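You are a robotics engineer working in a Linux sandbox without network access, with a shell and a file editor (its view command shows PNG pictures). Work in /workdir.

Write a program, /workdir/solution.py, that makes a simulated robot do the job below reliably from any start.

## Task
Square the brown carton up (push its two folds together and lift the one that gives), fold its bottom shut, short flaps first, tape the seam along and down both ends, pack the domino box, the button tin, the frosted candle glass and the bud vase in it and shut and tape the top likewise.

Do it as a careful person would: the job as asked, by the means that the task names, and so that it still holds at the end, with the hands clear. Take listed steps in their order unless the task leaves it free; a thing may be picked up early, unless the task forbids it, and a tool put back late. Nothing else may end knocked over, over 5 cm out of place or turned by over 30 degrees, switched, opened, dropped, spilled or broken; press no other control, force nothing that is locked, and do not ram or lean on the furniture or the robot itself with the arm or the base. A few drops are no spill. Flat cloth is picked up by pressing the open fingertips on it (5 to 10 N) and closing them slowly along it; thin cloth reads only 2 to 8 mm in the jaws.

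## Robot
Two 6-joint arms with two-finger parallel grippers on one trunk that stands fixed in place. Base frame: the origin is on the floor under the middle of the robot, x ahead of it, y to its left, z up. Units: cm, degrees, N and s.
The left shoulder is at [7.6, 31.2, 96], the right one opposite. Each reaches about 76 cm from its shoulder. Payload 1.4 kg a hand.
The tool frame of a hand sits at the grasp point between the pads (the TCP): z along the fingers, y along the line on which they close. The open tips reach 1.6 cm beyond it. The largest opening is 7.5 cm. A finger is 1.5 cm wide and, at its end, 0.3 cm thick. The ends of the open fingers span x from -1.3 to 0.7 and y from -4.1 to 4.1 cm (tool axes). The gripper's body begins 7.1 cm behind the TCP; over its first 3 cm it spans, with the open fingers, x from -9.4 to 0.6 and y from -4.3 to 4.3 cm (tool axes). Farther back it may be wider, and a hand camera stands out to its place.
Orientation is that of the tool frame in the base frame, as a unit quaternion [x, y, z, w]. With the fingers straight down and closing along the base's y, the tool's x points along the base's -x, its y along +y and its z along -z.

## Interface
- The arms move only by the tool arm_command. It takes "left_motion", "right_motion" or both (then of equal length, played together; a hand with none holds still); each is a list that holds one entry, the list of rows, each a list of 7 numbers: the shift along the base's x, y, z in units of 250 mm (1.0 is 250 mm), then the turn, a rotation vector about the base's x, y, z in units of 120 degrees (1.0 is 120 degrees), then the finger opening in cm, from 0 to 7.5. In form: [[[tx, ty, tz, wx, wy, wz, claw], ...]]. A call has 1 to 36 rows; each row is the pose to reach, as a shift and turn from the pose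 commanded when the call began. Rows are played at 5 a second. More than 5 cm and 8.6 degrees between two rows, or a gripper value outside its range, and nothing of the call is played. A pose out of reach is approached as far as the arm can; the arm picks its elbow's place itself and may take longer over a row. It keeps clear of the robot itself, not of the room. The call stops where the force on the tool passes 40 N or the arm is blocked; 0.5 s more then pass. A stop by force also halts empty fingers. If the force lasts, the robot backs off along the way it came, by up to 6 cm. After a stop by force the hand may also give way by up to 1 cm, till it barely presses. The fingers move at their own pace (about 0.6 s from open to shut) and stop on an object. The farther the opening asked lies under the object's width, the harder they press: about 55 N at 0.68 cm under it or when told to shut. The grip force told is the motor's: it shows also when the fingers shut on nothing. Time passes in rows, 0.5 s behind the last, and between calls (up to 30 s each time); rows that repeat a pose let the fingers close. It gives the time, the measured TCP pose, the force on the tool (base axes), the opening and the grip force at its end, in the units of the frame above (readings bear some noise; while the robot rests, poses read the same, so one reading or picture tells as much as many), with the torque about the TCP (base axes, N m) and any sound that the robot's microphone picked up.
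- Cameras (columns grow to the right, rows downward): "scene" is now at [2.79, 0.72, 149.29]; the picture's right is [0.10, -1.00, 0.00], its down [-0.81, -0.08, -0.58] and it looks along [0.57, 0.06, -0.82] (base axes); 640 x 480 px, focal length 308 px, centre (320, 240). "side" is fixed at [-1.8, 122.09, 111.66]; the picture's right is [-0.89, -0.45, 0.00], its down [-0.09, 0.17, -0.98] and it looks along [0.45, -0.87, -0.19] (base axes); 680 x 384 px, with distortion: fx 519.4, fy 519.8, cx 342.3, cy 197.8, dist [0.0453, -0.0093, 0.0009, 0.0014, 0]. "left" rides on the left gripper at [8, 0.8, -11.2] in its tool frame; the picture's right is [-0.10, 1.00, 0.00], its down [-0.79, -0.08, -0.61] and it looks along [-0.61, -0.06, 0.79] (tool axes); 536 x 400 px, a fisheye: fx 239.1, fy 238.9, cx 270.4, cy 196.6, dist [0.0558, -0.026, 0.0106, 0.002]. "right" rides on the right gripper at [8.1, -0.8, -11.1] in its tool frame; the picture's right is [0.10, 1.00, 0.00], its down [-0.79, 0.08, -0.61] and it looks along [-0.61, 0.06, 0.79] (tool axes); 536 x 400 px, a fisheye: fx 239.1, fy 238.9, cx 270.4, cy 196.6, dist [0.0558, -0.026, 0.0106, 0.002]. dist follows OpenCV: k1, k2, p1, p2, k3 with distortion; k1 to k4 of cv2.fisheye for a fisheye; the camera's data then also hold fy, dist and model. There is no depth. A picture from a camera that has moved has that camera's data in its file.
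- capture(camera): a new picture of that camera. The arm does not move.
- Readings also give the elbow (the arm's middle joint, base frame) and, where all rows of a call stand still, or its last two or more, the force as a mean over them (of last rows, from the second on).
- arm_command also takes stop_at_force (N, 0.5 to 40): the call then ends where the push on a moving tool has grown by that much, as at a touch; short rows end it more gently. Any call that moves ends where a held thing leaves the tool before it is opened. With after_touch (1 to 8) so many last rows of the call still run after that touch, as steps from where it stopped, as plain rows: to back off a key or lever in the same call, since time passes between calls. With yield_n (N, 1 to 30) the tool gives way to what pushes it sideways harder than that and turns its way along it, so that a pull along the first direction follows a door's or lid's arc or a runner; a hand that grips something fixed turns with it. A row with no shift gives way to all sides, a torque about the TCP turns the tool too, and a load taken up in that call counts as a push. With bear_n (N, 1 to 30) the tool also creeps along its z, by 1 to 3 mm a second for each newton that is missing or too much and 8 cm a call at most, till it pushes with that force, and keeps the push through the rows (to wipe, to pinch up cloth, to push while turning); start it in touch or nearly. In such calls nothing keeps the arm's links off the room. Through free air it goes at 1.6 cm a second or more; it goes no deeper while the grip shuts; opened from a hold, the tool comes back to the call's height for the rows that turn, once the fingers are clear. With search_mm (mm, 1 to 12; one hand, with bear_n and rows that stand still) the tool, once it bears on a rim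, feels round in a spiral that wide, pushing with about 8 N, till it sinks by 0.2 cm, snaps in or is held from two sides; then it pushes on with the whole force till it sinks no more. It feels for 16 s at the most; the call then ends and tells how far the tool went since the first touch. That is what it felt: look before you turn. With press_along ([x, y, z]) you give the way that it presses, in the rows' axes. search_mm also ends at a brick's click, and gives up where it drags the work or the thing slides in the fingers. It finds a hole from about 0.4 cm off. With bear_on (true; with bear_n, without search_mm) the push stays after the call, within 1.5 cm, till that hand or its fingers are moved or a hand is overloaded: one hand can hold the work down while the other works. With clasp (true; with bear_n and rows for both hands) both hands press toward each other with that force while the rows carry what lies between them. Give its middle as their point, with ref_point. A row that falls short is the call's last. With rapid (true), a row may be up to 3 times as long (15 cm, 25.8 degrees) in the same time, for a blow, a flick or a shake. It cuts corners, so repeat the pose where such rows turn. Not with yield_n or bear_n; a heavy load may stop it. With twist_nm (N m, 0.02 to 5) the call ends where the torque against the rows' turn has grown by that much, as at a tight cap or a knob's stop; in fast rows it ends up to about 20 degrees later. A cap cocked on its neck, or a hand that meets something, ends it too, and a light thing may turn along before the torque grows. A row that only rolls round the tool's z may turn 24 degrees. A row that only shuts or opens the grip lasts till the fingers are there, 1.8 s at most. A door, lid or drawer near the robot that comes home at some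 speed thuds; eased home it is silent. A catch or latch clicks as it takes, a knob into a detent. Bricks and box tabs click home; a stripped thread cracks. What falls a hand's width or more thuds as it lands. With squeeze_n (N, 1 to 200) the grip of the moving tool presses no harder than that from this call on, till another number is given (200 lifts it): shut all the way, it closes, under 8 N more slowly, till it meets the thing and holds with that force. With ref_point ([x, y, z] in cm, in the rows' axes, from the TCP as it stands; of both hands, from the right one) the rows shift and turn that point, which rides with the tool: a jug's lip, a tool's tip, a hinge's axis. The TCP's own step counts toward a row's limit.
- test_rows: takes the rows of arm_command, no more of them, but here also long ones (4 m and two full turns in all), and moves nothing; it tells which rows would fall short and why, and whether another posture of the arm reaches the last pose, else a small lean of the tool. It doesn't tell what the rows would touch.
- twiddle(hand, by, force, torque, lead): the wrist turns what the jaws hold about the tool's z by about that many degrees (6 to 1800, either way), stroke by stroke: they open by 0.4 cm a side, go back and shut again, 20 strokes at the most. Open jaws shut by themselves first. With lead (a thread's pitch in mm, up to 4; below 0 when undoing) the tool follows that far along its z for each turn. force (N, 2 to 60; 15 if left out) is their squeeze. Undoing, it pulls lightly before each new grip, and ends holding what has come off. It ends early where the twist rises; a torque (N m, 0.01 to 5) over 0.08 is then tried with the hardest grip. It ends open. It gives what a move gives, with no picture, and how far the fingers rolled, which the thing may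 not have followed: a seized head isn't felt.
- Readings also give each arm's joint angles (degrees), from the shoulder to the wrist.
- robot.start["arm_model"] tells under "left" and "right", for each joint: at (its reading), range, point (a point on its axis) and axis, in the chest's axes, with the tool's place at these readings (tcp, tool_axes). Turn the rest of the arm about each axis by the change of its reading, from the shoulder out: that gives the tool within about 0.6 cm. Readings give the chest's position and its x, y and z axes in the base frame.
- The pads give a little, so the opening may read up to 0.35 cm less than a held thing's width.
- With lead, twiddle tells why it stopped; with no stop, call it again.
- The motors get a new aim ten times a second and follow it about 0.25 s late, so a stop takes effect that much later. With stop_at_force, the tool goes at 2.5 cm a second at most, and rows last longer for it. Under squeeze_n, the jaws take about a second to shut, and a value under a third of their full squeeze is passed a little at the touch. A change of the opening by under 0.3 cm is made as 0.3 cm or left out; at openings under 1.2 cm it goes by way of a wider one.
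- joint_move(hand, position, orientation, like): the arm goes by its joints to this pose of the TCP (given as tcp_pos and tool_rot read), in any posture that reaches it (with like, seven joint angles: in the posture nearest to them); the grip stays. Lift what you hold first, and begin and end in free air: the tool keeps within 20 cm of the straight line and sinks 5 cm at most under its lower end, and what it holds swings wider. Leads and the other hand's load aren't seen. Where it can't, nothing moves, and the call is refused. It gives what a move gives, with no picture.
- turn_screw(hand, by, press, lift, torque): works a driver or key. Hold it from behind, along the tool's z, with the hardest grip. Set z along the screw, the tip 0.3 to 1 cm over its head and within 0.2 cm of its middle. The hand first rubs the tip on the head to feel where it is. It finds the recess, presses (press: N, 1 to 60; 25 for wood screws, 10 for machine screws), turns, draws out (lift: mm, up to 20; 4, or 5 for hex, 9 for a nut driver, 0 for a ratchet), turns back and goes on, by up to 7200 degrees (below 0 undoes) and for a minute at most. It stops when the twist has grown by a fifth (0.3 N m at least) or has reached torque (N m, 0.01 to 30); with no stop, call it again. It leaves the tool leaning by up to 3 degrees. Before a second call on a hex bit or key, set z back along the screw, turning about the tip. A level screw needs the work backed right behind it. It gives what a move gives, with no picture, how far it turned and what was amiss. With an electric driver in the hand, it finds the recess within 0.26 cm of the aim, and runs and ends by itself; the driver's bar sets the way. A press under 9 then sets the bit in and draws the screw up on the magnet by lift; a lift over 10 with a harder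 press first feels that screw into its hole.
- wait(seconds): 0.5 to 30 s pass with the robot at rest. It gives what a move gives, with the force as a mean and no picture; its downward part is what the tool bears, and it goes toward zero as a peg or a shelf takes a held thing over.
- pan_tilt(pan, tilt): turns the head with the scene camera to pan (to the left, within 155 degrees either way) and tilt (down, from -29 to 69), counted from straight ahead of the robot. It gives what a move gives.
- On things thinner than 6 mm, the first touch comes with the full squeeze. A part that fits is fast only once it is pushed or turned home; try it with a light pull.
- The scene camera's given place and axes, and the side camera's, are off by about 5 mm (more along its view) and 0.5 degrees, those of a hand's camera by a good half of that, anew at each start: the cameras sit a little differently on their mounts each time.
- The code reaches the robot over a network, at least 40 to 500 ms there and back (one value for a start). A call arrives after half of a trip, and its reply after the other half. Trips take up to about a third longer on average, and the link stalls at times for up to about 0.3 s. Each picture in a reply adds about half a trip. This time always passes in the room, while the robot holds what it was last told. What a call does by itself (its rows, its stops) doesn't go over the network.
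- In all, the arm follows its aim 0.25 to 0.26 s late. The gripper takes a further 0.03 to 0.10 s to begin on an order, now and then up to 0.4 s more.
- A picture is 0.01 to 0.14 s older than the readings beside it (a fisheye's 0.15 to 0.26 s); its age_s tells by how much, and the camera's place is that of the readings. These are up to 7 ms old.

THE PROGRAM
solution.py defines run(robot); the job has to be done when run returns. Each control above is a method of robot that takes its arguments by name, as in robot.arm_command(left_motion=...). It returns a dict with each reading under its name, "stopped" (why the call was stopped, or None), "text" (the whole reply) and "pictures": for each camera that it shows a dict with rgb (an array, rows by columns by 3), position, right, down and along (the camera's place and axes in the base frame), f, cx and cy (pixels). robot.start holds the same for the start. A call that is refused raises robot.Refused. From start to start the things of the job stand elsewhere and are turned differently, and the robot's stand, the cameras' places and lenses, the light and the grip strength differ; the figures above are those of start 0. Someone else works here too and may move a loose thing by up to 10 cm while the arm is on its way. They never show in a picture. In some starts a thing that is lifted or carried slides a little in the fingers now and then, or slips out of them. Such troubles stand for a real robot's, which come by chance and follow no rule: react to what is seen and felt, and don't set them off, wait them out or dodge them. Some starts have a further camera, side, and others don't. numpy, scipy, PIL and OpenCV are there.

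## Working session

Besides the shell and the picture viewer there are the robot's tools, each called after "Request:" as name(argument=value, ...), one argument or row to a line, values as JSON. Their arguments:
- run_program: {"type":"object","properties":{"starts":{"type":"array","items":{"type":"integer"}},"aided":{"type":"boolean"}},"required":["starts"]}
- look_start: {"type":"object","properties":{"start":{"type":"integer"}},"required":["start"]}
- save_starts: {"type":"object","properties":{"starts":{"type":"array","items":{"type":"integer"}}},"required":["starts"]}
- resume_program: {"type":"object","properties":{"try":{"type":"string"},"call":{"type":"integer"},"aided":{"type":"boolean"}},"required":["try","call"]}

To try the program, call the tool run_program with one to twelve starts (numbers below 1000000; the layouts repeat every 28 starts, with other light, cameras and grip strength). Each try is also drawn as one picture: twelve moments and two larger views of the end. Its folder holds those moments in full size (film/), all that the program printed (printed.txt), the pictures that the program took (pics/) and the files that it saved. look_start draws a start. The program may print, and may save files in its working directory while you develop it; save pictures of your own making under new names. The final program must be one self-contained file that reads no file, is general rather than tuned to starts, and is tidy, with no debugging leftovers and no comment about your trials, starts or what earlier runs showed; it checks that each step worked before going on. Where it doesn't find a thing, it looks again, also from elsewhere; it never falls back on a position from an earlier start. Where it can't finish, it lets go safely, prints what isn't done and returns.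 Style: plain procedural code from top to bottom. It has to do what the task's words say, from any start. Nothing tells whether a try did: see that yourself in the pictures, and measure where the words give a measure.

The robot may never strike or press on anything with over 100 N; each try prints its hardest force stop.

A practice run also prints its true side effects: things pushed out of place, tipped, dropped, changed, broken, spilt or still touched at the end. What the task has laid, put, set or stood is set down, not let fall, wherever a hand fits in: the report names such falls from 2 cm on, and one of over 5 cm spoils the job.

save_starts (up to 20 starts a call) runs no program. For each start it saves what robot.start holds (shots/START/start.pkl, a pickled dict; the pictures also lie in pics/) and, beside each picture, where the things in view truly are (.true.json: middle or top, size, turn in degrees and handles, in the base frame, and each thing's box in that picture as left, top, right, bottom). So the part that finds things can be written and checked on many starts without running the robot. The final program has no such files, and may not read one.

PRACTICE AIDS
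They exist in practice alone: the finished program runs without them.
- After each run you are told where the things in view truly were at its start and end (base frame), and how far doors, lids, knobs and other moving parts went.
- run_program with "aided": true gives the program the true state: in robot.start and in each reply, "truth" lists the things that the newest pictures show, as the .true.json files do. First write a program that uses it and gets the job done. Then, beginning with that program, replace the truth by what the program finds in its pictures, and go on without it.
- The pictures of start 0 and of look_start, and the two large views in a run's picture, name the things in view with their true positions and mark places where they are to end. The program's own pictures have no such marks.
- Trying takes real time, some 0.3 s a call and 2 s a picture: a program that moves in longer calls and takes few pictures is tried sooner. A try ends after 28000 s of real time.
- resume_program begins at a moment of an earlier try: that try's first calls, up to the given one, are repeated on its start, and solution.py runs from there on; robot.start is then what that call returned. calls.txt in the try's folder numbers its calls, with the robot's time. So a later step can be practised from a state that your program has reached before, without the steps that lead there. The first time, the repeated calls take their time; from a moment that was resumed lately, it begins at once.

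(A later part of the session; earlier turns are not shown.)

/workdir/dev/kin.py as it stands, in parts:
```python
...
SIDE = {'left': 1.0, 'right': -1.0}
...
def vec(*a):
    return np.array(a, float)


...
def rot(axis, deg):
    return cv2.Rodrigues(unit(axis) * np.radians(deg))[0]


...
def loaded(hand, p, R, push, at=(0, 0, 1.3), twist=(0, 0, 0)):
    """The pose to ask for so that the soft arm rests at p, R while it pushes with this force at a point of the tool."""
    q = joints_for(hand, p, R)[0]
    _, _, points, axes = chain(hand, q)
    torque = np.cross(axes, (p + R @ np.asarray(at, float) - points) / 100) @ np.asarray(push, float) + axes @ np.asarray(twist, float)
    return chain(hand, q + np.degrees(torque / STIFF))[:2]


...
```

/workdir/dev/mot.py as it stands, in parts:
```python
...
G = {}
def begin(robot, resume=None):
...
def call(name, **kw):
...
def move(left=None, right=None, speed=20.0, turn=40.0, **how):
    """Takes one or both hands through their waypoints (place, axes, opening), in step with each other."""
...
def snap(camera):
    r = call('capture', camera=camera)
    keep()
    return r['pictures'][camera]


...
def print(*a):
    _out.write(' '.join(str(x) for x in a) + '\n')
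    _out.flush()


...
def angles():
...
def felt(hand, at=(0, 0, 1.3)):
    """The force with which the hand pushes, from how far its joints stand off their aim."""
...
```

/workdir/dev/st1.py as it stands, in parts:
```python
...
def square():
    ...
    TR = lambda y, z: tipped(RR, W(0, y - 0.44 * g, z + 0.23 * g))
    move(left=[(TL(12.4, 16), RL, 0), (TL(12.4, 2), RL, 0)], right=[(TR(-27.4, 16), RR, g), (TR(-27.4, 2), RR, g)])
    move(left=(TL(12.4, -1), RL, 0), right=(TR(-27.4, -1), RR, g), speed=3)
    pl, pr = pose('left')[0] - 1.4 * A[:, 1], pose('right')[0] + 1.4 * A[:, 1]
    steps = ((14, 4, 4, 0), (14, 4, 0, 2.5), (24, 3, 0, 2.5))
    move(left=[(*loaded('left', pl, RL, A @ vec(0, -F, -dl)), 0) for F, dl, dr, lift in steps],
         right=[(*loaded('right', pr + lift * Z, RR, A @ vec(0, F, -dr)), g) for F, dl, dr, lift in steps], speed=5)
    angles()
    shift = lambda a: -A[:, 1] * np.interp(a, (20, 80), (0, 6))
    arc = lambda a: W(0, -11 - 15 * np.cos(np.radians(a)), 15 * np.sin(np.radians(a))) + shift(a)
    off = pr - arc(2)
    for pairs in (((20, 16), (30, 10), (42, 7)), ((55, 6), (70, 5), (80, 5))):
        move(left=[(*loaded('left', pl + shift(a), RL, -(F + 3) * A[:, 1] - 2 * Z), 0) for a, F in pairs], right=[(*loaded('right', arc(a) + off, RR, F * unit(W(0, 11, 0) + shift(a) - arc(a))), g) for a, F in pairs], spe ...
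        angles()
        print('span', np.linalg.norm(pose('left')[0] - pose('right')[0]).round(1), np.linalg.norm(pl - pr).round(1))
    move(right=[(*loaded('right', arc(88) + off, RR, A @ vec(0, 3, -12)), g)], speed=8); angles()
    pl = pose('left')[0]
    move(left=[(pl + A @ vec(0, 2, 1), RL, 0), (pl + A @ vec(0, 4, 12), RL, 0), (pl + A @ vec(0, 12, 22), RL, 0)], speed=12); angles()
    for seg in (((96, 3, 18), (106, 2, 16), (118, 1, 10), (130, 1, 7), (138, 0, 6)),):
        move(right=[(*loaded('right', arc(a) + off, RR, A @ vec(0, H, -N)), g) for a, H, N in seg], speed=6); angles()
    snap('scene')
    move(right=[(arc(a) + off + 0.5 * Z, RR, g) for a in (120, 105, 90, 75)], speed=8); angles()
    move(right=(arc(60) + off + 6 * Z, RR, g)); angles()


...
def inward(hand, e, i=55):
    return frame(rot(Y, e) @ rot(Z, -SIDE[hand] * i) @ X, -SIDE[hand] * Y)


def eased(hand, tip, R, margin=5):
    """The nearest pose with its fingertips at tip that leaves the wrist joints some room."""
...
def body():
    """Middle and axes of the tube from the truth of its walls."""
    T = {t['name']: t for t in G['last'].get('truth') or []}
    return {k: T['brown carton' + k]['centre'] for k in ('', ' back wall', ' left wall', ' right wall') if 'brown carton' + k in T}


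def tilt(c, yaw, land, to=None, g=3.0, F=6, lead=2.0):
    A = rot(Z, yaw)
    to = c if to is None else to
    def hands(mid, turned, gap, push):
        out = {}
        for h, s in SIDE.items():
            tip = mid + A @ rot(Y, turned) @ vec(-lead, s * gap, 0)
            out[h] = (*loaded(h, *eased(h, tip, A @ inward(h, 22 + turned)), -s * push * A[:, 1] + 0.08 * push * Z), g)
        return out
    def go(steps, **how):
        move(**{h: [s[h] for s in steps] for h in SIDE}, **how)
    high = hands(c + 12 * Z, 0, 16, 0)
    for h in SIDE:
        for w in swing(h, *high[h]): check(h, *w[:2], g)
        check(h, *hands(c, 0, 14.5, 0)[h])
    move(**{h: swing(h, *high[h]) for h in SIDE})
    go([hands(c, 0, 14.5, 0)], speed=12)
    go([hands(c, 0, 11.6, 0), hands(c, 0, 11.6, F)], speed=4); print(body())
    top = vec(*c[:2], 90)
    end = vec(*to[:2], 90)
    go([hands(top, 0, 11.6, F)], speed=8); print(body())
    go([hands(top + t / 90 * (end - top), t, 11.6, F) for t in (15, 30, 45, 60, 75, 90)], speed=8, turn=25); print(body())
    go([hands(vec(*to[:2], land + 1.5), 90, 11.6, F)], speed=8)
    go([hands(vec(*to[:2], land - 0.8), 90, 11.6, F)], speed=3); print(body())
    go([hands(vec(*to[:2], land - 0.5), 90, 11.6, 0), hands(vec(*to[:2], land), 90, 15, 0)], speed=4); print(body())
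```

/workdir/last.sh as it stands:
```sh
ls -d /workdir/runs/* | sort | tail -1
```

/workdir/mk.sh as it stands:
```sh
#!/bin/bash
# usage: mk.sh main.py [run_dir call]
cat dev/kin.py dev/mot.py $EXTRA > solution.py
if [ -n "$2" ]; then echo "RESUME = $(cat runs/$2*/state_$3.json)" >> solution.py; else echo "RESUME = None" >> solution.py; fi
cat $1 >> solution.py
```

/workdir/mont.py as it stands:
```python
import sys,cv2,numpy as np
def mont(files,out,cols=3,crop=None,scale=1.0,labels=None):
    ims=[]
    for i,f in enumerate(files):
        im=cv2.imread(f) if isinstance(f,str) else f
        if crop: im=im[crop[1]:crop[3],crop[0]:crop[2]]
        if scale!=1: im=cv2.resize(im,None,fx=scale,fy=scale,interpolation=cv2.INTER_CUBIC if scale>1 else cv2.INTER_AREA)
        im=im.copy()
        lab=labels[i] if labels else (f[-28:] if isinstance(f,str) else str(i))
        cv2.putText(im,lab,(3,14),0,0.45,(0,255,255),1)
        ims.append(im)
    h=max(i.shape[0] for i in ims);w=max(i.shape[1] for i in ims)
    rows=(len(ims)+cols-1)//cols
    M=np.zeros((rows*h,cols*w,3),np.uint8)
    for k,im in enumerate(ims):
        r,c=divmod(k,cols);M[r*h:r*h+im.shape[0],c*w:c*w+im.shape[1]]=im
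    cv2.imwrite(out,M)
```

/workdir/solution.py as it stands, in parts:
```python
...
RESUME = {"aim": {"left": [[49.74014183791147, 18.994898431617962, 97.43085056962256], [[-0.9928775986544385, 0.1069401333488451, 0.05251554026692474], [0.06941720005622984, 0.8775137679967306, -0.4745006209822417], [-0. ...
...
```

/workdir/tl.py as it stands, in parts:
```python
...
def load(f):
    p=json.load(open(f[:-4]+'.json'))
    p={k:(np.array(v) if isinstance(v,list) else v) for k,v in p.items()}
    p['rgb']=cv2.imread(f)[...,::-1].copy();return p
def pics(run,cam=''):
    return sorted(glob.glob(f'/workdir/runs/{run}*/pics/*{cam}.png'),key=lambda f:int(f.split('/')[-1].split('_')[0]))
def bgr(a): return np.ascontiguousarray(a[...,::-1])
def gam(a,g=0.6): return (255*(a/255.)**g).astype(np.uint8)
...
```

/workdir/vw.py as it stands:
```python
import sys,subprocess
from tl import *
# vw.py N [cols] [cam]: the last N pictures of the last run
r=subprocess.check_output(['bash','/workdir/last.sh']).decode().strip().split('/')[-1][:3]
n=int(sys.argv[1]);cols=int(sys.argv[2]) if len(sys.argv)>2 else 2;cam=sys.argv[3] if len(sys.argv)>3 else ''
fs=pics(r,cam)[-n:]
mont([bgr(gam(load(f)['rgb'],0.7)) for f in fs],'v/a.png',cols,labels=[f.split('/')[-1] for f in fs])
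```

Request:
resume_program(
  try="032_start2",
  call=15,
  aided=true,
)

```text
start 2: the program ran to its end; ended at 51 s after 11 calls; force stops 0; side effects: none; picture: runs/033_start2/film.png
truly, at the start (base frame, cm): brown carton middle [45.9, 0.6, 74.2], turned -94.0 degrees; domino box middle [76.9, 38.0, 75.7], turned -177.0 degrees; brown carton inside top [41.4, 0.9, 81.8], turned -94.0 degrees; button tin middle [66.2, 24.9, 75.7], turned 152.0 degrees; frosted candle glass middle [71.4, -9.8, 77.2], turned 155.0 degrees; bud vase middle [73.3, -26.9, 77.6], turned -66.0 degrees; brown carton back bottom flap middle [35.9, -13.7, 75.1], turned to 0.0 degrees (shut 90.0, open 0.0); brown carton right bottom flap middle [36.0, -17.3, 74.4], turned to -0.0 degrees (shut 90.0, open 0.0); brown carton back wall middle [44.7, -14.4, 75.1], turned to 178.0 degrees (shut 90.0, open 0.0); short shaker middle [42.5, 40.0, 76.7], turned -101.0 degrees; brown carton front bottom flap middle [37.0, 1.2, 74.2], turned to 0.0 degrees (shut 90.0, open 0.0); brown carton left bottom flap middle [37.6, 4.7, 74.8], turned to 0.0 degrees (shut 90.0, open 0.0); brown carton back top flap middle [53.6, -15.0, 75.1], turned to 0.0 degrees (shut 90.0, open 0.0); brown carton left wall middle [46.1, 4.1, 74.8], turned to 2.0 degrees (shut 90.0, open 0.0); tall shaker middle [46.5, 26.0, 78.7], turned -81.0 degrees; brown carton front top flap middle [54.7, -0.1, 74.2], turned to 0.0 degrees (shut 90.0, open 0.0)
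truly, at the end (base frame, cm): brown carton middle [44.1, -2.7, 74.2], turned -93.0 degrees; domino box middle [76.9, 38.0, 75.7], turned -177.0 degrees; brown carton inside top [39.7, -2.4, 81.8], turned -93.0 degrees; button tin middle [66.2, 24.9, 75.7], turned 152.0 degrees; frosted candle glass middle [71.4, -9.8, 77.2], turned 155.0 degrees; bud vase middle [73.3, -26.9, 77.6], turned -66.0 degrees; brown carton left wall middle [44.6, 5.0, 81.1], turned to 62.5 degrees (shut 90.0, open 0.0); brown carton right wall middle [43.3, -17.3, 80.9], turned to 62.5 degrees (shut 90.0, open 0.0); brown carton back wall middle [43.7, -9.5, 87.9], turned to 117.5 degrees (shut 90.0, open 0.0); brown carton left top flap middle [53.0, 4.6, 81.1], turned to 0.0 degrees (shut 90.0, open 0.0); brown carton right top flap middle [51.7, -17.7, 80.9], turned to -0.0 degrees (shut 90.0, open 0.0); brown carton left bottom flap middle [36.1, 5.5, 81.1], turned to -0.0 degrees (shut 90.0, open 0.0); brown carton right bottom flap middle [34.8, -16.8, 80.9], turned to 0.0 degrees (shut 90.0, open 0.0); brown carton back top flap middle [52.6, -10.1, 87.9], turned to 0.2 degrees (shut 90.0, open 0.0); brown carton back bottom flap middle [34.8, -9.0, 87.9], turned to 0.1 degrees (shut 90.0, open 0.0); brown carton front top flap middle [53.0, -3.2, 74.2], turned to 1.0 degrees (shut 90.0, open 0.0)
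truly, parts that move: brown carton back bottom flap turns from 90 (shut) to 0 (open) degrees: 0 at the start, 0 to 0.1 on the way, 0.1 at the end; brown carton right bottom flap turns from 90 (shut) to 0 (open) degrees: -0 at the start, -0 to -0 on the way, 0 at the end; brown carton back wall turns from 90 (shut) to 0 (open) degrees: 178 at the start, 45 to 178 on the way, 117.5 at the end; brown carton front bottom flap turns from 90 (shut) to 0 (open) degrees: 0 at the start, 0 to 0.3 on the way, 0.3 at the end; brown carton left bottom flap turns from 90 (shut) to 0 (open) degrees: 0 at the start, 0 to 0 on the way, -0 at the end; brown carton back top flap turns from 90 (shut) to 0 (open) degrees: 0 at the start, 0 to 0.2 on the way, 0.2 at the end; brown carton left wall turns from 90 (shut) to 0 (open) degrees: 2 at the start, 2 to 135 on the way, 62.5 at the end; brown carton front top flap turns from 90 (shut) to 0 (open) degrees: 0 at the start, 0 to 1 on the way, 1 at the end
```

```bash
cd /workdir; ./lg 80 150; python vw.py 2
```

```text
{'': [47.3, -5.4, 74.2], ' back wall': [47.1, -8.6, 89.2], ' left wall': [47.9, 4.2, 81.7]}
CHECK left tall shaker -1.1 room 16 body 10.4
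CHECK right red tape gun 0.4 room 22 body 8.5
#17 t=34.8 | L p[45.7 10.9 92.2] e[0.1 0.5 -1.8] r[2 3 1] F[3 -0 -3] g3.00/0 | R p[43.5 -23.9 93.2] e[0.3 0.1 -0.8] r[-1 1 -0] F[2 -1 -3] g3.03/0 
#18 t=36.7 | L p[46.4 8.7 84.8] e[0.9 -0.2 2.7] r[-1 -7 -1] F[-0 -0 7] g3.00/0 | R p[43 -22.6 82.2] e[-0.3 -0.1 0.2] r[0 1 1] F[-2 -2 3] g3.03/0 
#19 t=38.7 | L p[45.5 6.2 83.2] e[1.4 1.7 0.6] r[0 -2 4] F[-1 9 3] g3.00/0 | R p[43.8 -19.9 82.6] e[1.3 -1.7 0.3] r[-1 -1 -4] F[1 -7 1] g3.03/0 
{'': [47.5, -5.5, 74.2], ' back wall': [47.3, -8.2, 89.3], ' left wall': [48.1, 4.3, 81.8]}
#20 t=40.6 | L p[45.2 6 90] e[1.1 1.4 -0.9] r[1 -0 4] F[2 6 -4] g3.00/0 | R p[43.8 -19.8 90.6] e[1.3 -1.5 -0.1] r[-1 -2 -4] F[2 -6 -3] g3.03/0 
{'': [47.0, -7.0, 81.2], ' back wall': [47.2, -7.2, 96.6], ' left wall': [47.6, 4.1, 88.4]}
#21 t=46.0 | L p[44.7 5.2 93.8] e[-0.1 -0.1 0.1] r[1 -2 -0] F[-6 0 0] g3.00/0 | R p[43.6 -17.8 94] e[0.2 -0.2 0.5] r[1 -3 -0] F[-5 2 0] g3.03/0 
{'': [44.1, -2.7, 74.2], ' back wall': [43.9, -6.3, 89.1], ' left wall': [44.6, 6.7, 81.7]}
#22 t=47.0 | L p[44.6 5.2 92.6] e[-0.1 -0 0.7] r[1 -1 -0] F[-0 0 1] g3.00/0 | R p[43.7 -17.6 92.7] e[0.3 -0.1 1.1] r[1 -1 -0] F[-0 -0 1] g3.03/0 
#23 t=48.4 | L p[44.8 5.2 91] e[0 -0.1 1.4] r[0 -1 0] F[-1 1 2] g3.00/0 | R p[43.8 -17.7 90.8] e[0.4 -0.1 1.5] r[1 -1 -0] F[-1 -2 4] g3.03/0 
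{'': [44.1, -2.7, 74.2], ' back wall': [43.8, -7.3, 88.8], ' left wall': [44.6, 6.2, 81.6]}
#24 t=50.7 | L p[45.6 9.9 90.2] e[0.2 -0.2 0.8] r[-1 -1 1] F[-5 -2 1] g3.00/0 | R p[43.4 -21.9 89.9] e[0.2 0.3 0.5] r[0 -1 -1] F[-4 2 1] g3.03/0 
{'': [44.1, -2.7, 74.2], ' back wall': [43.7, -9.5, 87.9], ' left wall': [44.6, 5.0, 81.1]}
 wall 62.5 bot FBLR 0 0 -0 0 top 1 0 0 - C [44.1, -2.7, 74.2] -93.0 0 I [39.7, -2.4, 81.8] -93.0
```

View /workdir/v/a.png

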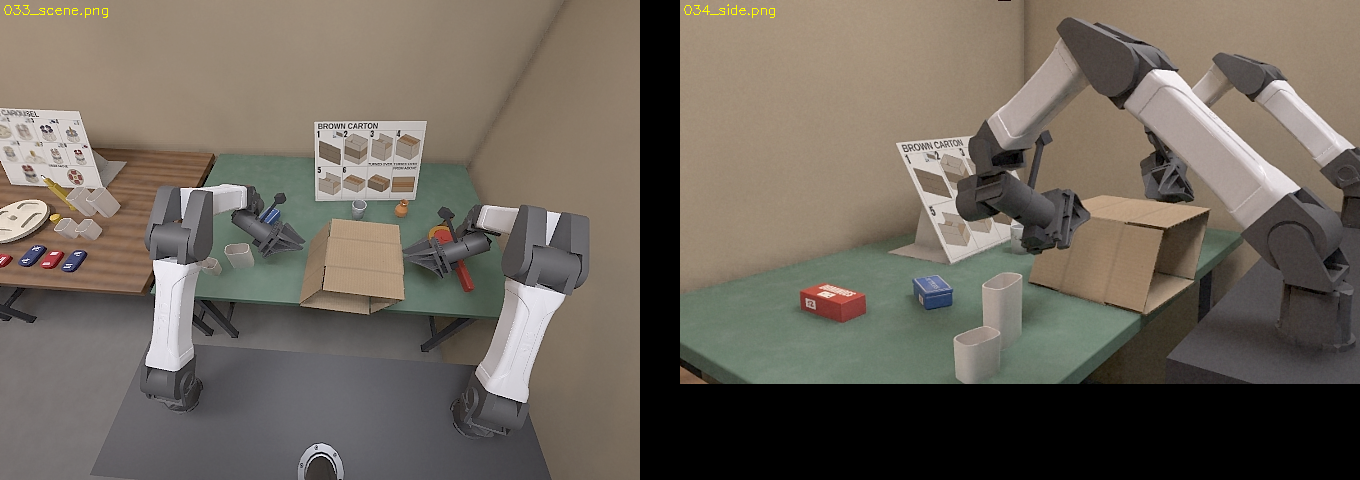

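View /workdir/runs/033_start2/film.png

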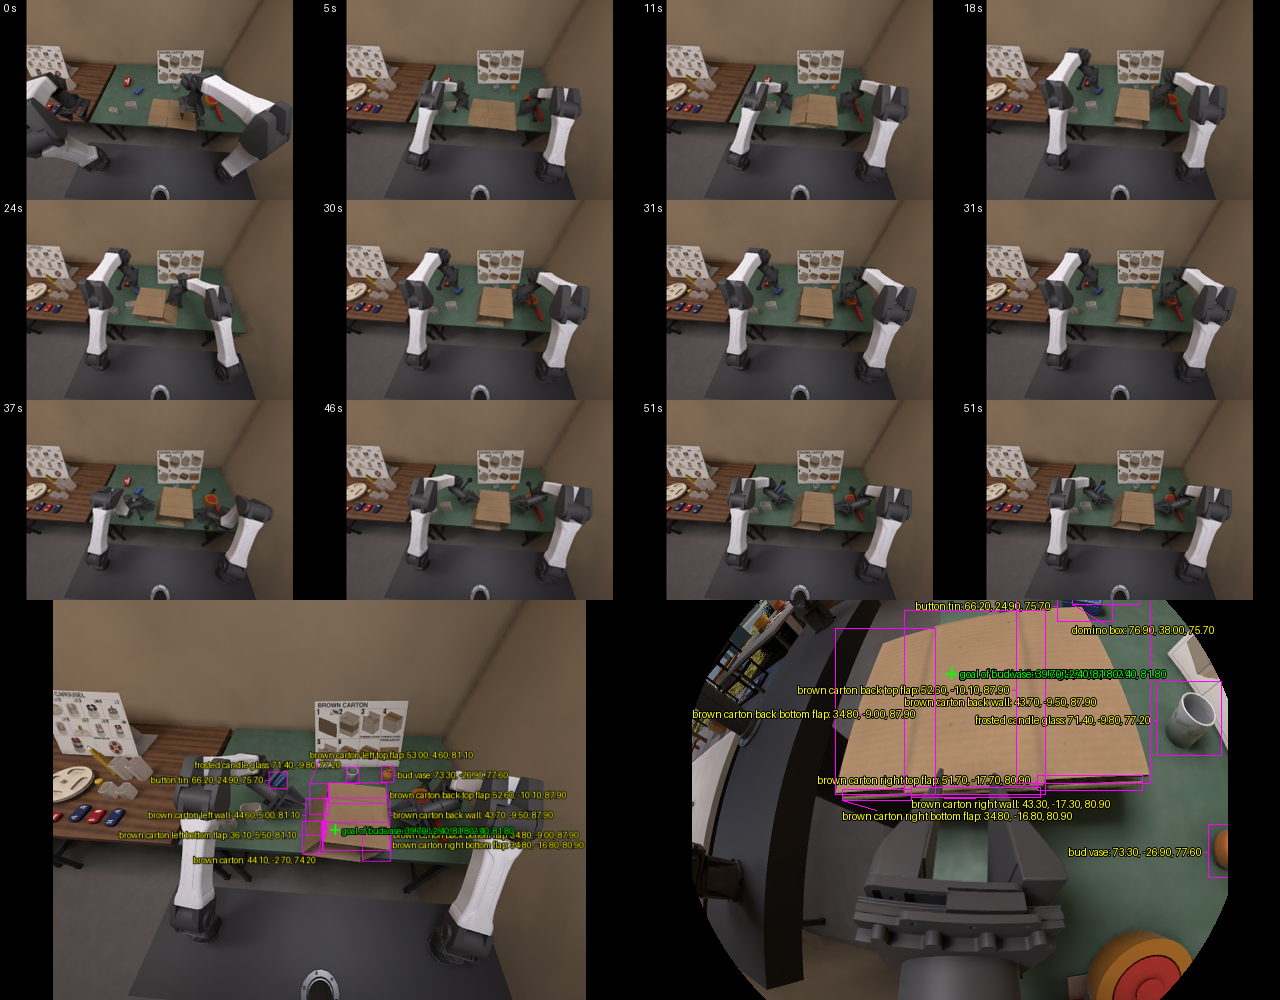

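```bash
cd /workdir; ls runs/033_start2/film; tail -12 runs/033_start2/calls.txt | cut -c1-150
```

```text
00_0s.png
01_5s.png
02_11s.png
03_18s.png
04_24s.png
05_30s.png
06_31s.png
07_31s.png
08_37s.png
09_46s.png
10_51s.png
11_51s.png
15 30.8 s capture
16 30.9 s capture
17 34.8 s arm_command
18 36.7 s arm_command
19 38.7 s arm_command
20 40.6 s arm_command
21 46.0 s arm_command
22 47.0 s arm_command
23 48.4 s arm_command
24 50.7 s arm_command
25 50.8 s capture
26 51.0 s capture
```

```bash
cd /workdir; cat > dev/e15.py <<'E'
def run(robot):
    begin(robot, RESUME)
    snap('scene'); print(body())
    A = rot(Z, -4); lead = 2; g = 3; F = 6
    def hands(mid, turned, gap, push):
        out = {}
        for h, s in SIDE.items():
            tip = mid + A @ rot(Y, turned) @ vec(-lead, s * gap, 0)
            out[h] = (*loaded(h, *eased(h, tip, A @ inward(h, 22 + turned)), -s * push * A[:, 1] + 0.08 * push * Z), g)
        return out
    top = vec(47.2, -7, 90); end = vec(44, -6, 90)
    for t in (15, 30, 45, 60, 75, 90):
        move(**hands(top + t / 90 * (end - top), t, 11.6, F), speed=8, turn=25); print(body()); angles()
        if t in (15, 30, 45, 60): snap('side')
E
EXTRA=dev/st1.py ./mk.sh dev/e15.py 033 20
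```

```text
(no output)
```

Request:
resume_program(
  try="033_start2",
  call=20,
  aided=true,
)

```text
start 2: the program ran to its end; ended at 50 s after 11 calls; force stops 0; side effects: none; picture: runs/034_start2/film.png
truly, at the start (base frame, cm): brown carton middle [45.9, 0.6, 74.2], turned -94.0 degrees; domino box middle [76.9, 38.0, 75.7], turned -177.0 degrees; brown carton inside top [41.4, 0.9, 81.8], turned -94.0 degrees; button tin middle [66.2, 24.9, 75.7], turned 152.0 degrees; frosted candle glass middle [71.4, -9.8, 77.2], turned 155.0 degrees; bud vase middle [73.3, -26.9, 77.6], turned -66.0 degrees; brown carton back bottom flap middle [35.9, -13.7, 75.1], turned to 0.0 degrees (shut 90.0, open 0.0); brown carton right bottom flap middle [36.0, -17.3, 74.4], turned to -0.0 degrees (shut 90.0, open 0.0); brown carton back wall middle [44.7, -14.4, 75.1], turned to 178.0 degrees (shut 90.0, open 0.0); short shaker middle [42.5, 40.0, 76.7], turned -101.0 degrees; brown carton front bottom flap middle [37.0, 1.2, 74.2], turned to 0.0 degrees (shut 90.0, open 0.0); brown carton left bottom flap middle [37.6, 4.7, 74.8], turned to 0.0 degrees (shut 90.0, open 0.0); brown carton back top flap middle [53.6, -15.0, 75.1], turned to 0.0 degrees (shut 90.0, open 0.0); brown carton left wall middle [46.1, 4.1, 74.8], turned to 2.0 degrees (shut 90.0, open 0.0); tall shaker middle [46.5, 26.0, 78.7], turned -81.0 degrees; brown carton front top flap middle [54.7, -0.1, 74.2], turned to 0.0 degrees (shut 90.0, open 0.0)
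truly, at the end (base frame, cm): brown carton middle [44.2, -3.1, 74.2], turned -94.0 degrees; domino box middle [76.9, 38.0, 75.7], turned -177.0 degrees; button tin middle [66.2, 24.9, 75.7], turned 152.0 degrees; frosted candle glass middle [71.4, -9.8, 77.2], turned 155.0 degrees; bud vase middle [73.3, -26.9, 77.6], turned -66.0 degrees; brown carton left wall middle [44.8, 6.3, 81.7], turned to 76.8 degrees (shut 90.0, open 0.0); brown carton back wall middle [44.0, -6.6, 89.2], turned to 103.2 degrees (shut 90.0, open 0.0); brown carton right wall middle [43.4, -16.0, 81.6], turned to 76.8 degrees (shut 90.0, open 0.0); brown carton left bottom flap middle [36.3, 6.8, 81.7], turned to -0.0 degrees (shut 90.0, open 0.0); brown carton back top flap middle [52.8, -7.1, 89.1], turned to 0.2 degrees (shut 90.0, open 0.0); brown carton left top flap middle [53.3, 5.8, 81.7], turned to 0.0 degrees (shut 90.0, open 0.0); brown carton back bottom flap middle [35.1, -6.0, 89.1], turned to 0.1 degrees (shut 90.0, open 0.0); brown carton right top flap middle [51.8, -16.5, 81.6], turned to -0.0 degrees (shut 90.0, open 0.0); brown carton right bottom flap middle [34.9, -15.5, 81.6], turned to 0.0 degrees (shut 90.0, open 0.0); brown carton front bottom flap middle [35.3, -2.6, 74.2], turned to 0.4 degrees (shut 90.0, open 0.0); brown carton front top flap middle [53.0, -3.7, 74.2], turned to 1.0 degrees (shut 90.0, open 0.0)
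truly, parts that move: brown carton back bottom flap turns from 90 (shut) to 0 (open) degrees: 0 at the start, 0 to 0.1 on the way, 0.1 at the end; brown carton right bottom flap turns from 90 (shut) to 0 (open) degrees: -0 at the start, -0 to -0 on the way, 0 at the end; brown carton back wall turns from 90 (shut) to 0 (open) degrees: 178 at the start, 93.2 to 178 on the way, 103.2 at the end; brown carton front bottom flap turns from 90 (shut) to 0 (open) degrees: 0 at the start, 0 to 0.5 on the way, 0.4 at the end; brown carton left bottom flap turns from 90 (shut) to 0 (open) degrees: 0 at the start, 0 to 0 on the way, -0 at the end; brown carton back top flap turns from 90 (shut) to 0 (open) degrees: 0 at the start, 0 to 0.2 on the way, 0.2 at the end; brown carton left wall turns from 90 (shut) to 0 (open) degrees: 2 at the start, 2 to 86.8 on the way, 76.8 at the end; brown carton front top flap turns from 90 (shut) to 0 (open) degrees: 0 at the start, 0 to 1 on the way, 1 at the end
```

```bash
cd /workdir; ./lg 80 150 | sed 's/bot.*C/C/'; ./py - <<'E'
from tl import *
import subprocess
fs=pics('034','side')[-4:]
mont([bgr(gam(load(f)['rgb'],0.7))[80:330,260:580] for f in fs],'v/a.png',4)
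E
```

```text
{'': [47.0, -7.0, 81.2], ' back wall': [47.2, -7.2, 96.6], ' left wall': [47.6, 4.1, 88.4], ' right wall': [46.5, -18.2, 89.4]}
#22 t=42.1 | L p[44 5.3 90.8] e[0.2 0.6 -1] r[1 -1 2] F[-1 1 -3] g3.00/0 | R p[42.6 -18.7 90.8] e[0.3 -0.6 -0.7] r[-0 0 -2] F[-1 -1 -4] g3.03/0 
{'': [45.4, -5.6, 78.0], ' back wall': [45.4, -6.9, 93.2], ' left wall': [44.9, 4.2, 81.8], ' right wall': [45.8, -16.8, 89.4]}
 wall 64.5 C [45.4, -5.6, 78.0] -87.0 20 I [40.8, -3.2, 85.2] -87.0
#24 t=43.8 | L p[43.9 5.1 91.5] e[0.2 0.2 -1.1] r[1 -1 1] F[1 0 -2] g3.00/0 | R p[42.4 -18.5 91.6] e[0.2 -0.5 -0.8] r[0 0 -1] F[0 -2 -3] g3.03/0 
{'': [44.9, -5.3, 77.9], ' back wall': [44.9, -6.6, 93.1], ' left wall': [44.8, 4.6, 81.8], ' right wall': [45.1, -16.5, 89.2]}
 wall 64.5 C [44.9, -5.3, 77.9] -89.0 20 I [40.4, -2.7, 85.1] -89.0
#26 t=45.4 | L p[43.9 5.1 92.6] e[0.1 0.1 -0.5] r[1 -2 0] F[-2 0 -1] g3.00/0 | R p[42.4 -18 93.2] e[-0 -0.2 0.2] r[1 -2 -0] F[-4 1 -1] g3.03/0 
{'': [44.2, -3.1, 74.2], ' back wall': [44.0, -6.6, 89.2], ' left wall': [44.8, 6.3, 81.7], ' right wall': [43.4, -16.0, 81.6]}
 wall 76.8 C [44.2, -3.1, 74.2] -94.0 0 I [39.7, -2.9, 81.8] -94.0
#28 t=47.0 | L p[44.1 5 93.9] e[0.1 -0.1 0.3] r[1 -3 -0] F[-5 -1 1] g3.00/0 | R p[42.8 -17.9 94.1] e[0.1 -0.1 0.7] r[1 -2 -0] F[-4 2 0] g3.03/0 
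{'': [44.2, -3.1, 74.2], ' back wall': [44.0, -6.6, 89.2], ' left wall': [44.8, 6.3, 81.7], ' right wall': [43.4, -16.0, 81.6]}
 wall 76.8 C [44.2, -3.1, 74.2] -94.0 0 I [39.7, -2.9, 81.8] -94.0
#30 t=48.6 | L p[44.5 5.1 94.1] e[0.1 -0.1 0.3] r[1 -2 -0] F[-5 -0 -1] g3.00/0 | R p[43.1 -17.8 94.1] e[0.1 -0.1 0.5] r[1 -3 -0] F[-5 1 1] g3.03/0 
{'': [44.2, -3.1, 74.2], ' back wall': [44.0, -6.6, 89.2], ' left wall': [44.8, 6.3, 81.7], ' right wall': [43.4, -16.0, 81.6]}
 wall 76.8 C [44.2, -3.1, 74.2] -94.0 0 I [39.7, -2.9, 81.8] -94.0
#31 t=50.2 | L p[44.6 5.3 93.9] e[-0.1 -0 0.2] r[1 -1 -0] F[-7 -1 2] g3.00/0 | R p[43.6 -17.7 94.1] e[0.2 -0.2 0.6] r[1 -2 -0] F[-4 1 1] g3.03/0 
{'': [44.2, -3.1, 74.2], ' back wall': [44.0, -6.6, 89.2], ' left wall': [44.8, 6.3, 81.7], ' right wall': [43.4, -16.0, 81.6]}
 wall 76.8 C [44.2, -3.1, 74.2] -94.0 0 I [39.7, -2.9, 81.8] -94.0
```

View /workdir/v/a.png

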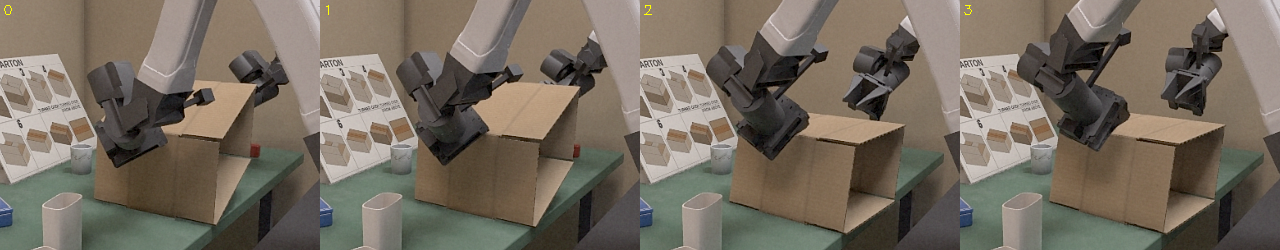

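```bash
cd /workdir; python - <<'E'
s=open('dev/e15.py').read()
s=s.replace("    for t in (15, 30, 45, 60, 75, 90):","""    call('wait', seconds=2); print(body())
    call('wait', seconds=3); print(body()); print(felt('left').round(1), felt('right').round(1))
    F = 12
    for t in (0, 5, 10, 15, 30, 45, 60, 75, 90):""").replace("; angles()","").replace("(15, 30, 45, 60)","(10, 30, 60, 90)")
open('dev/e15.py','w').write(s)
E
EXTRA=dev/st1.py ./mk.sh dev/e15.py 033 20
```

```text
(no output)
```

Request:
resume_program(
  try="033_start2",
  call=20,
  aided=true,
)

```text
start 2: the program ran to its end; ended at 59 s after 16 calls; force stops 0; side effects: none; picture: runs/035_start2/film.png
truly, at the start (base frame, cm): brown carton middle [45.9, 0.6, 74.2], turned -94.0 degrees; domino box middle [76.9, 38.0, 75.7], turned -177.0 degrees; brown carton inside top [41.4, 0.9, 81.8], turned -94.0 degrees; button tin middle [66.2, 24.9, 75.7], turned 152.0 degrees; frosted candle glass middle [71.4, -9.8, 77.2], turned 155.0 degrees; bud vase middle [73.3, -26.9, 77.6], turned -66.0 degrees; brown carton back bottom flap middle [35.9, -13.7, 75.1], turned to 0.0 degrees (shut 90.0, open 0.0); brown carton right bottom flap middle [36.0, -17.3, 74.4], turned to -0.0 degrees (shut 90.0, open 0.0); brown carton back wall middle [44.7, -14.4, 75.1], turned to 178.0 degrees (shut 90.0, open 0.0); short shaker middle [42.5, 40.0, 76.7], turned -101.0 degrees; brown carton front bottom flap middle [37.0, 1.2, 74.2], turned to 0.0 degrees (shut 90.0, open 0.0); brown carton left bottom flap middle [37.6, 4.7, 74.8], turned to 0.0 degrees (shut 90.0, open 0.0); brown carton back top flap middle [53.6, -15.0, 75.1], turned to 0.0 degrees (shut 90.0, open 0.0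); brown carton left wall middle [46.1, 4.1, 74.8], turned to 2.0 degrees (shut 90.0, open 0.0); tall shaker middle [46.5, 26.0, 78.7], turned -81.0 degrees; brown carton front top flap middle [54.7, -0.1, 74.2], turned to 0.0 degrees (shut 90.0, open 0.0)
truly, at the end (base frame, cm): brown carton middle [43.3, -1.9, 74.2], turned -93.0 degrees; domino box middle [76.9, 38.0, 75.7], turned -177.0 degrees; button tin middle [66.2, 24.9, 75.7], turned 152.0 degrees; frosted candle glass middle [71.4, -9.8, 77.2], turned 155.0 degrees; bud vase middle [73.3, -26.9, 77.6], turned -66.0 degrees; brown carton back wall middle [43.1, -5.3, 89.1], turned to 103.4 degrees (shut 90.0, open 0.0); brown carton left wall middle [43.8, 7.6, 81.7], turned to 76.6 degrees (shut 90.0, open 0.0); brown carton back top flap middle [52.0, -5.8, 89.1], turned to 0.1 degrees (shut 90.0, open 0.0); brown carton back bottom flap middle [34.2, -4.8, 89.1], turned to 0.1 degrees (shut 90.0, open 0.0); brown carton right wall middle [42.6, -14.8, 81.6], turned to 76.6 degrees (shut 90.0, open 0.0); brown carton right top flap middle [51.1, -15.2, 81.6], turned to -0.0 degrees (shut 90.0, open 0.0); brown carton left top flap middle [52.3, 7.1, 81.7], turned to 0.0 degrees (shut 90.0, open 0.0); brown carton left bottom flap middle [35.3, 8.0, 81.7], turned to 0.0 degrees (shut 90.0, open 0.0); brown carton right bottom flap middle [34.1, -14.3, 81.6], turned to 0.0 degrees (shut 90.0, open 0.0); brown carton front top flap middle [52.2, -2.3, 74.2], turned to 1.0 degrees (shut 90.0, open 0.0); brown carton front bottom flap middle [34.4, -1.4, 74.2], turned to -0.0 degrees (shut 90.0, open 0.0)
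truly, parts that move: brown carton back bottom flap turns from 90 (shut) to 0 (open) degrees: 0 at the start, 0 to 0.1 on the way, 0.1 at the end; brown carton right bottom flap turns from 90 (shut) to 0 (open) degrees: -0 at the start, -0 to -0 on the way, 0 at the end; brown carton back wall turns from 90 (shut) to 0 (open) degrees: 178 at the start, 93.2 to 178 on the way, 103.4 at the end; brown carton front bottom flap turns from 90 (shut) to 0 (open) degrees: 0 at the start, 0 to 0 on the way, -0 at the end; brown carton left bottom flap turns from 90 (shut) to 0 (open) degrees: 0 at the start, 0 to 0 on the way, 0 at the end; brown carton back top flap turns from 90 (shut) to 0 (open) degrees: 0 at the start, 0 to 0.1 on the way, 0.1 at the end; brown carton left wall turns from 90 (shut) to 0 (open) degrees: 2 at the start, 2 to 86.8 on the way, 76.6 at the end; brown carton front top flap turns from 90 (shut) to 0 (open) degrees: 0 at the start, 0 to 1 on the way, 1 at the end
```

```bash
cd /workdir; ./lg 80 130 | sed 's/ wall//g'
```

```text
{'': [47.0, -7.0, 81.2], ' back': [47.2, -7.2, 96.6], ' left': [47.6, 4.1, 88.4], ' right': [46.5, -18.2, 89.4]}
{'': [46.8, -7.0, 81.0], ' back': [47.2, -7.2, 96.4], ' left': [47.6, 4.1, 88.2], ' right': [46.4, -18.2, 89.2]}
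{'': [46.8, -7.0, 81.0], ' back': [47.2, -7.2, 96.4], ' left': [47.5, 4.1, 88.2], ' right': [46.4, -18.2, 89.2]}
[-0.1 -6 0.7] [0.6 6.4 -0.3]
#24 t=48.0 | L p[45 5.9 89.9] e[2.3 2.7 -1.7] r[2 2 8] F[2 12 -3] g3.00/0 | R p[43.6 -19.6 90.4] e[2.1 -2.6 -0.6] r[-2 -0 -7] F[2 
{'': [46.8, -7.0, 81.0], ' back': [47.2, -7.1, 96.4], ' left': [47.5, 4.1, 88.2], ' right': [46.4, -18.2, 89.2]}
#25 t=49.1 | L p[44.6 6 89.5] e[2 2.7 -2.4] r[3 2 8] F[1 11 -4] g3.00/0 | R p[43.2 -19.5 90.6] e[1.7 -2.5 -0.8] r[-2 -0 -7] F[-1 -
{'': [45.5, -6.8, 80.7], ' back': [47.3, -7.1, 96.0], ' left': [47.0, 4.2, 87.6], ' right': [45.8, -18.1, 89.2]}
#26 t=50.1 | L p[43 4.4 90] e[0.4 1.1 -2.2] r[2 1 3] F[-0 2 -5] g3.00/0 | R p[42.4 -17.9 91.1] e[0.9 -0.9 -0.7] r[-1 -0 -4] F[1 -1
{'': [45.2, -3.6, 78.8], ' back': [45.4, -7.4, 93.6], ' left': [44.6, 4.6, 81.6], ' right': [45.9, -15.7, 90.8]}
#28 t=51.3 | L p[42.6 3.8 91.4] e[0.1 0.4 -1.2] r[1 -0 1] F[-0 0 -2] g3.00/0 | R p[41.7 -17.3 91.3] e[0.3 -0.4 -0.8] r[-1 1 -2] F[
{'': [43.7, -4.0, 79.4], ' back': [43.8, -7.3, 94.3], ' left': [43.7, 4.2, 81.7], ' right': [43.9, -15.5, 92.0]}
#29 t=52.7 | L p[42.9 3.6 92.6] e[0.3 0.1 -0.8] r[1 -2 1] F[0 -0 -2] g3.00/0 | R p[41.7 -17.2 92.2] e[0.2 -0.4 -0.8] r[-0 0 -1] F[
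{'': [44.1, -4.0, 78.7], ' back': [44.0, -6.0, 93.9], ' left': [43.5, 5.2, 81.8], ' right': [44.5, -15.2, 90.8]}
#31 t=54.5 | L p[42.7 3.7 93.4] e[-0.1 0.1 -0.8] r[1 -1 0] F[-2 -0 -2] g3.00/0 | R p[41.6 -16.8 94.1] e[-0.1 -0.1 0.3] r[1 -0 -0] 
{'': [43.3, -1.9, 74.2], ' back': [43.1, -5.3, 89.1], ' left': [43.8, 7.6, 81.7], ' right': [42.6, -14.8, 81.6]}
#32 t=56.0 | L p[43.2 3.6 94.8] e[-0.1 -0.1 0.3] r[1 -3 0] F[-5 -0 0] g3.00/0 | R p[42.3 -16.8 94.8] e[0.1 -0.2 0.6] r[1 -2 -0] F[
{'': [43.3, -1.9, 74.2], ' back': [43.1, -5.3, 89.1], ' left': [43.8, 7.6, 81.7], ' right': [42.6, -14.8, 81.6]}
#34 t=57.5 | L p[43.6 3.7 95] e[-0.1 -0.1 0.2] r[0 -3 -0] F[-5 0 0] g3.00/0 | R p[42.8 -16.5 95] e[0 -0.1 0.6] r[1 -2 -0] F[-4 2 0
{'': [43.3, -1.9, 74.2], ' back': [43.1, -5.3, 89.1], ' left': [43.8, 7.6, 81.7], ' right': [42.6, -14.8, 81.6]}
#35 t=59.0 | L p[44.2 3.7 94.8] e[-0 -0.2 0.1] r[1 -2 -0] F[-6 -1 0] g3.00/0 | R p[43.4 -16.5 95] e[0.1 -0.2 0.6] r[1 -3 -0] F[-4 
{'': [43.3, -1.9, 74.2], ' back': [43.1, -5.3, 89.1], ' left': [43.8, 7.6, 81.7], ' right': [42.6, -14.8, 81.6]}
```

```bash
cd /workdir; sed -i 's/np.interp(a, (20, 80), (0, 6))/np.interp(a, (20, 80), (0, 9))/; s/(pl + A @ vec(0, 12, 22), RL, 0)/(pl + A @ vec(-6, 12, 20), RL, 0)/' dev/st1.py
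python - <<'E'
s=open('dev/st1.py').read()
s=s.replace("""    go([hands(top + t / 90 * (end - top), t, 11.6, F) for t in (15, 30, 45, 60, 75, 90)], speed=8, turn=25); print(body())
""","""    go([hands(end, 0, 11.6, F)], speed=8); print('shifted', body())
    for t in (5, 10, 20, 45, 70, 90):
        go([hands(end, t, 11.6, F)], speed=8, turn=25); print(t, body())
""").replace("F=6, lead","F=10, lead")
open('dev/st1.py','w').write(s)
E
cat > dev/e11.py <<'E'
def run(robot):
    begin(robot)
    snap('scene')
    square()
    snap('scene'); angles()
    b = body()
    c = (vec(*b['']) + b[' back wall']) / 2
    tilt(c, G['truth']['brown carton']['yaw'] + 90, 86.6, vec(43, -7, 0))
    snap('scene'); angles()
E
EXTRA=dev/st1.py ./mk.sh dev/e11.py
```

```text
(no output)
```

Request:
run_program(
  starts=[30],
  aided=true,
)

```text
start 30: the program ran to its end; ended at 49 s after 28 calls; force stops 0; side effects: none; picture: runs/036_start30/film.png
truly, at the start (base frame, cm): brown carton middle [45.9, 0.6, 74.2], turned -94.0 degrees; domino box middle [76.9, 38.0, 75.7], turned -177.0 degrees; brown carton inside top [41.4, 0.9, 81.8], turned -94.0 degrees; button tin middle [66.2, 24.9, 75.7], turned 152.0 degrees; frosted candle glass middle [71.4, -9.8, 77.2], turned 155.0 degrees; bud vase middle [73.3, -26.9, 77.6], turned -66.0 degrees; brown carton back bottom flap middle [35.9, -13.7, 75.1], turned to 0.0 degrees (shut 90.0, open 0.0); brown carton front bottom flap middle [37.0, 1.2, 74.2], turned to 0.0 degrees (shut 90.0, open 0.0); brown carton left bottom flap middle [37.6, 4.7, 74.8], turned to 0.0 degrees (shut 90.0, open 0.0); short shaker middle [42.5, 40.0, 76.7], turned -101.0 degrees; brown carton back wall middle [44.7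, -14.4, 75.1], turned to 178.0 degrees (shut 90.0, open 0.0); brown carton left wall middle [46.1, 4.1, 74.8], turned to 2.0 degrees (shut 90.0, open 0.0); tall shaker middle [46.5, 26.0, 78.7], turned -81.0 degrees; brown carton back top flap middle [53.6, -15.0, 75.1], turned to 0.0 degrees (shut 90.0, open 0.0); brown carton front top flap middle [54.7, -0.1, 74.2], turned to 0.0 degrees (shut 90.0, open 0.0); brown carton left top flap middle [54.6, 3.4, 74.8], turned to 0.0 degrees (shut 90.0, open 0.0)
truly, at the end (base frame, cm): brown carton middle [41.0, -2.7, 74.2], turned -92.0 degrees; domino box middle [76.9, 38.0, 75.7], turned -177.0 degrees; brown carton inside top [36.5, -2.5, 81.8], turned -92.0 degrees; button tin middle [66.2, 24.9, 75.7], turned 152.0 degrees; frosted candle glass middle [71.4, -9.8, 77.2], turned 155.0 degrees; bud vase middle [73.3, -26.9, 77.6], turned -66.0 degrees; brown carton left wall middle [41.2, 5.0, 81.1], turned to 62.1 degrees (shut 90.0, open 0.0); brown carton right wall middle [40.6, -17.3, 80.9], turned to 62.1 degrees (shut 90.0, open 0.0); brown carton left top flap middle [49.7, 4.8, 81.1], turned to 0.0 degrees (shut 90.0, open 0.0); brown carton right top flap middle [49.1, -17.6, 80.9], turned to -0.0 degrees (shut 90.0, open 0.0); brown carton back wall middle [40.8, -9.7, 87.8], turned to 117.9 degrees (shut 90.0, open 0.0); brown carton left bottom flap middle [32.7, 5.2, 81.1], turned to -0.0 degrees (shut 90.0, open 0.0); brown carton back top flap middle [49.7, -9.9, 87.8], turned to 0.1 degrees (shut 90.0, open 0.0); brown carton right bottom flap middle [32.1, -17.1, 80.9], turned to -0.0 degrees (shut 90.0, open 0.0); brown carton back bottom flap middle [31.9, -9.4, 87.8], turned to 0.1 degrees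 (shut 90.0, open 0.0); brown carton front top flap middle [49.9, -2.9, 74.2], turned to 1.1 degrees (shut 90.0, open 0.0)
truly, parts that move: brown carton back bottom flap turns from 90 (shut) to 0 (open) degrees: 0 at the start, 0 to 0.1 on the way, 0.1 at the end; brown carton front bottom flap turns from 90 (shut) to 0 (open) degrees: 0 at the start, 0 to 0.1 on the way, 0.1 at the end; brown carton left bottom flap turns from 90 (shut) to 0 (open) degrees: 0 at the start, 0 to 0 on the way, -0 at the end; brown carton back wall turns from 90 (shut) to 0 (open) degrees: 178 at the start, 45 to 178 on the way, 117.9 at the end; brown carton left wall turns from 90 (shut) to 0 (open) degrees: 2 at the start, 2 to 135 on the way, 62.1 at the end; brown carton back top flap turns from 90 (shut) to 0 (open) degrees: 0 at the start, 0 to 0.1 on the way, 0.1 at the end; brown carton front top flap turns from 90 (shut) to 0 (open) degrees: 0 at the start, 0 to 1.3 on the way, 1.1 at the end; brown carton left top flap turns from 90 (shut) to 0 (open) degrees: 0 at the start, 0 to 0 on the way, 0 at the end
```

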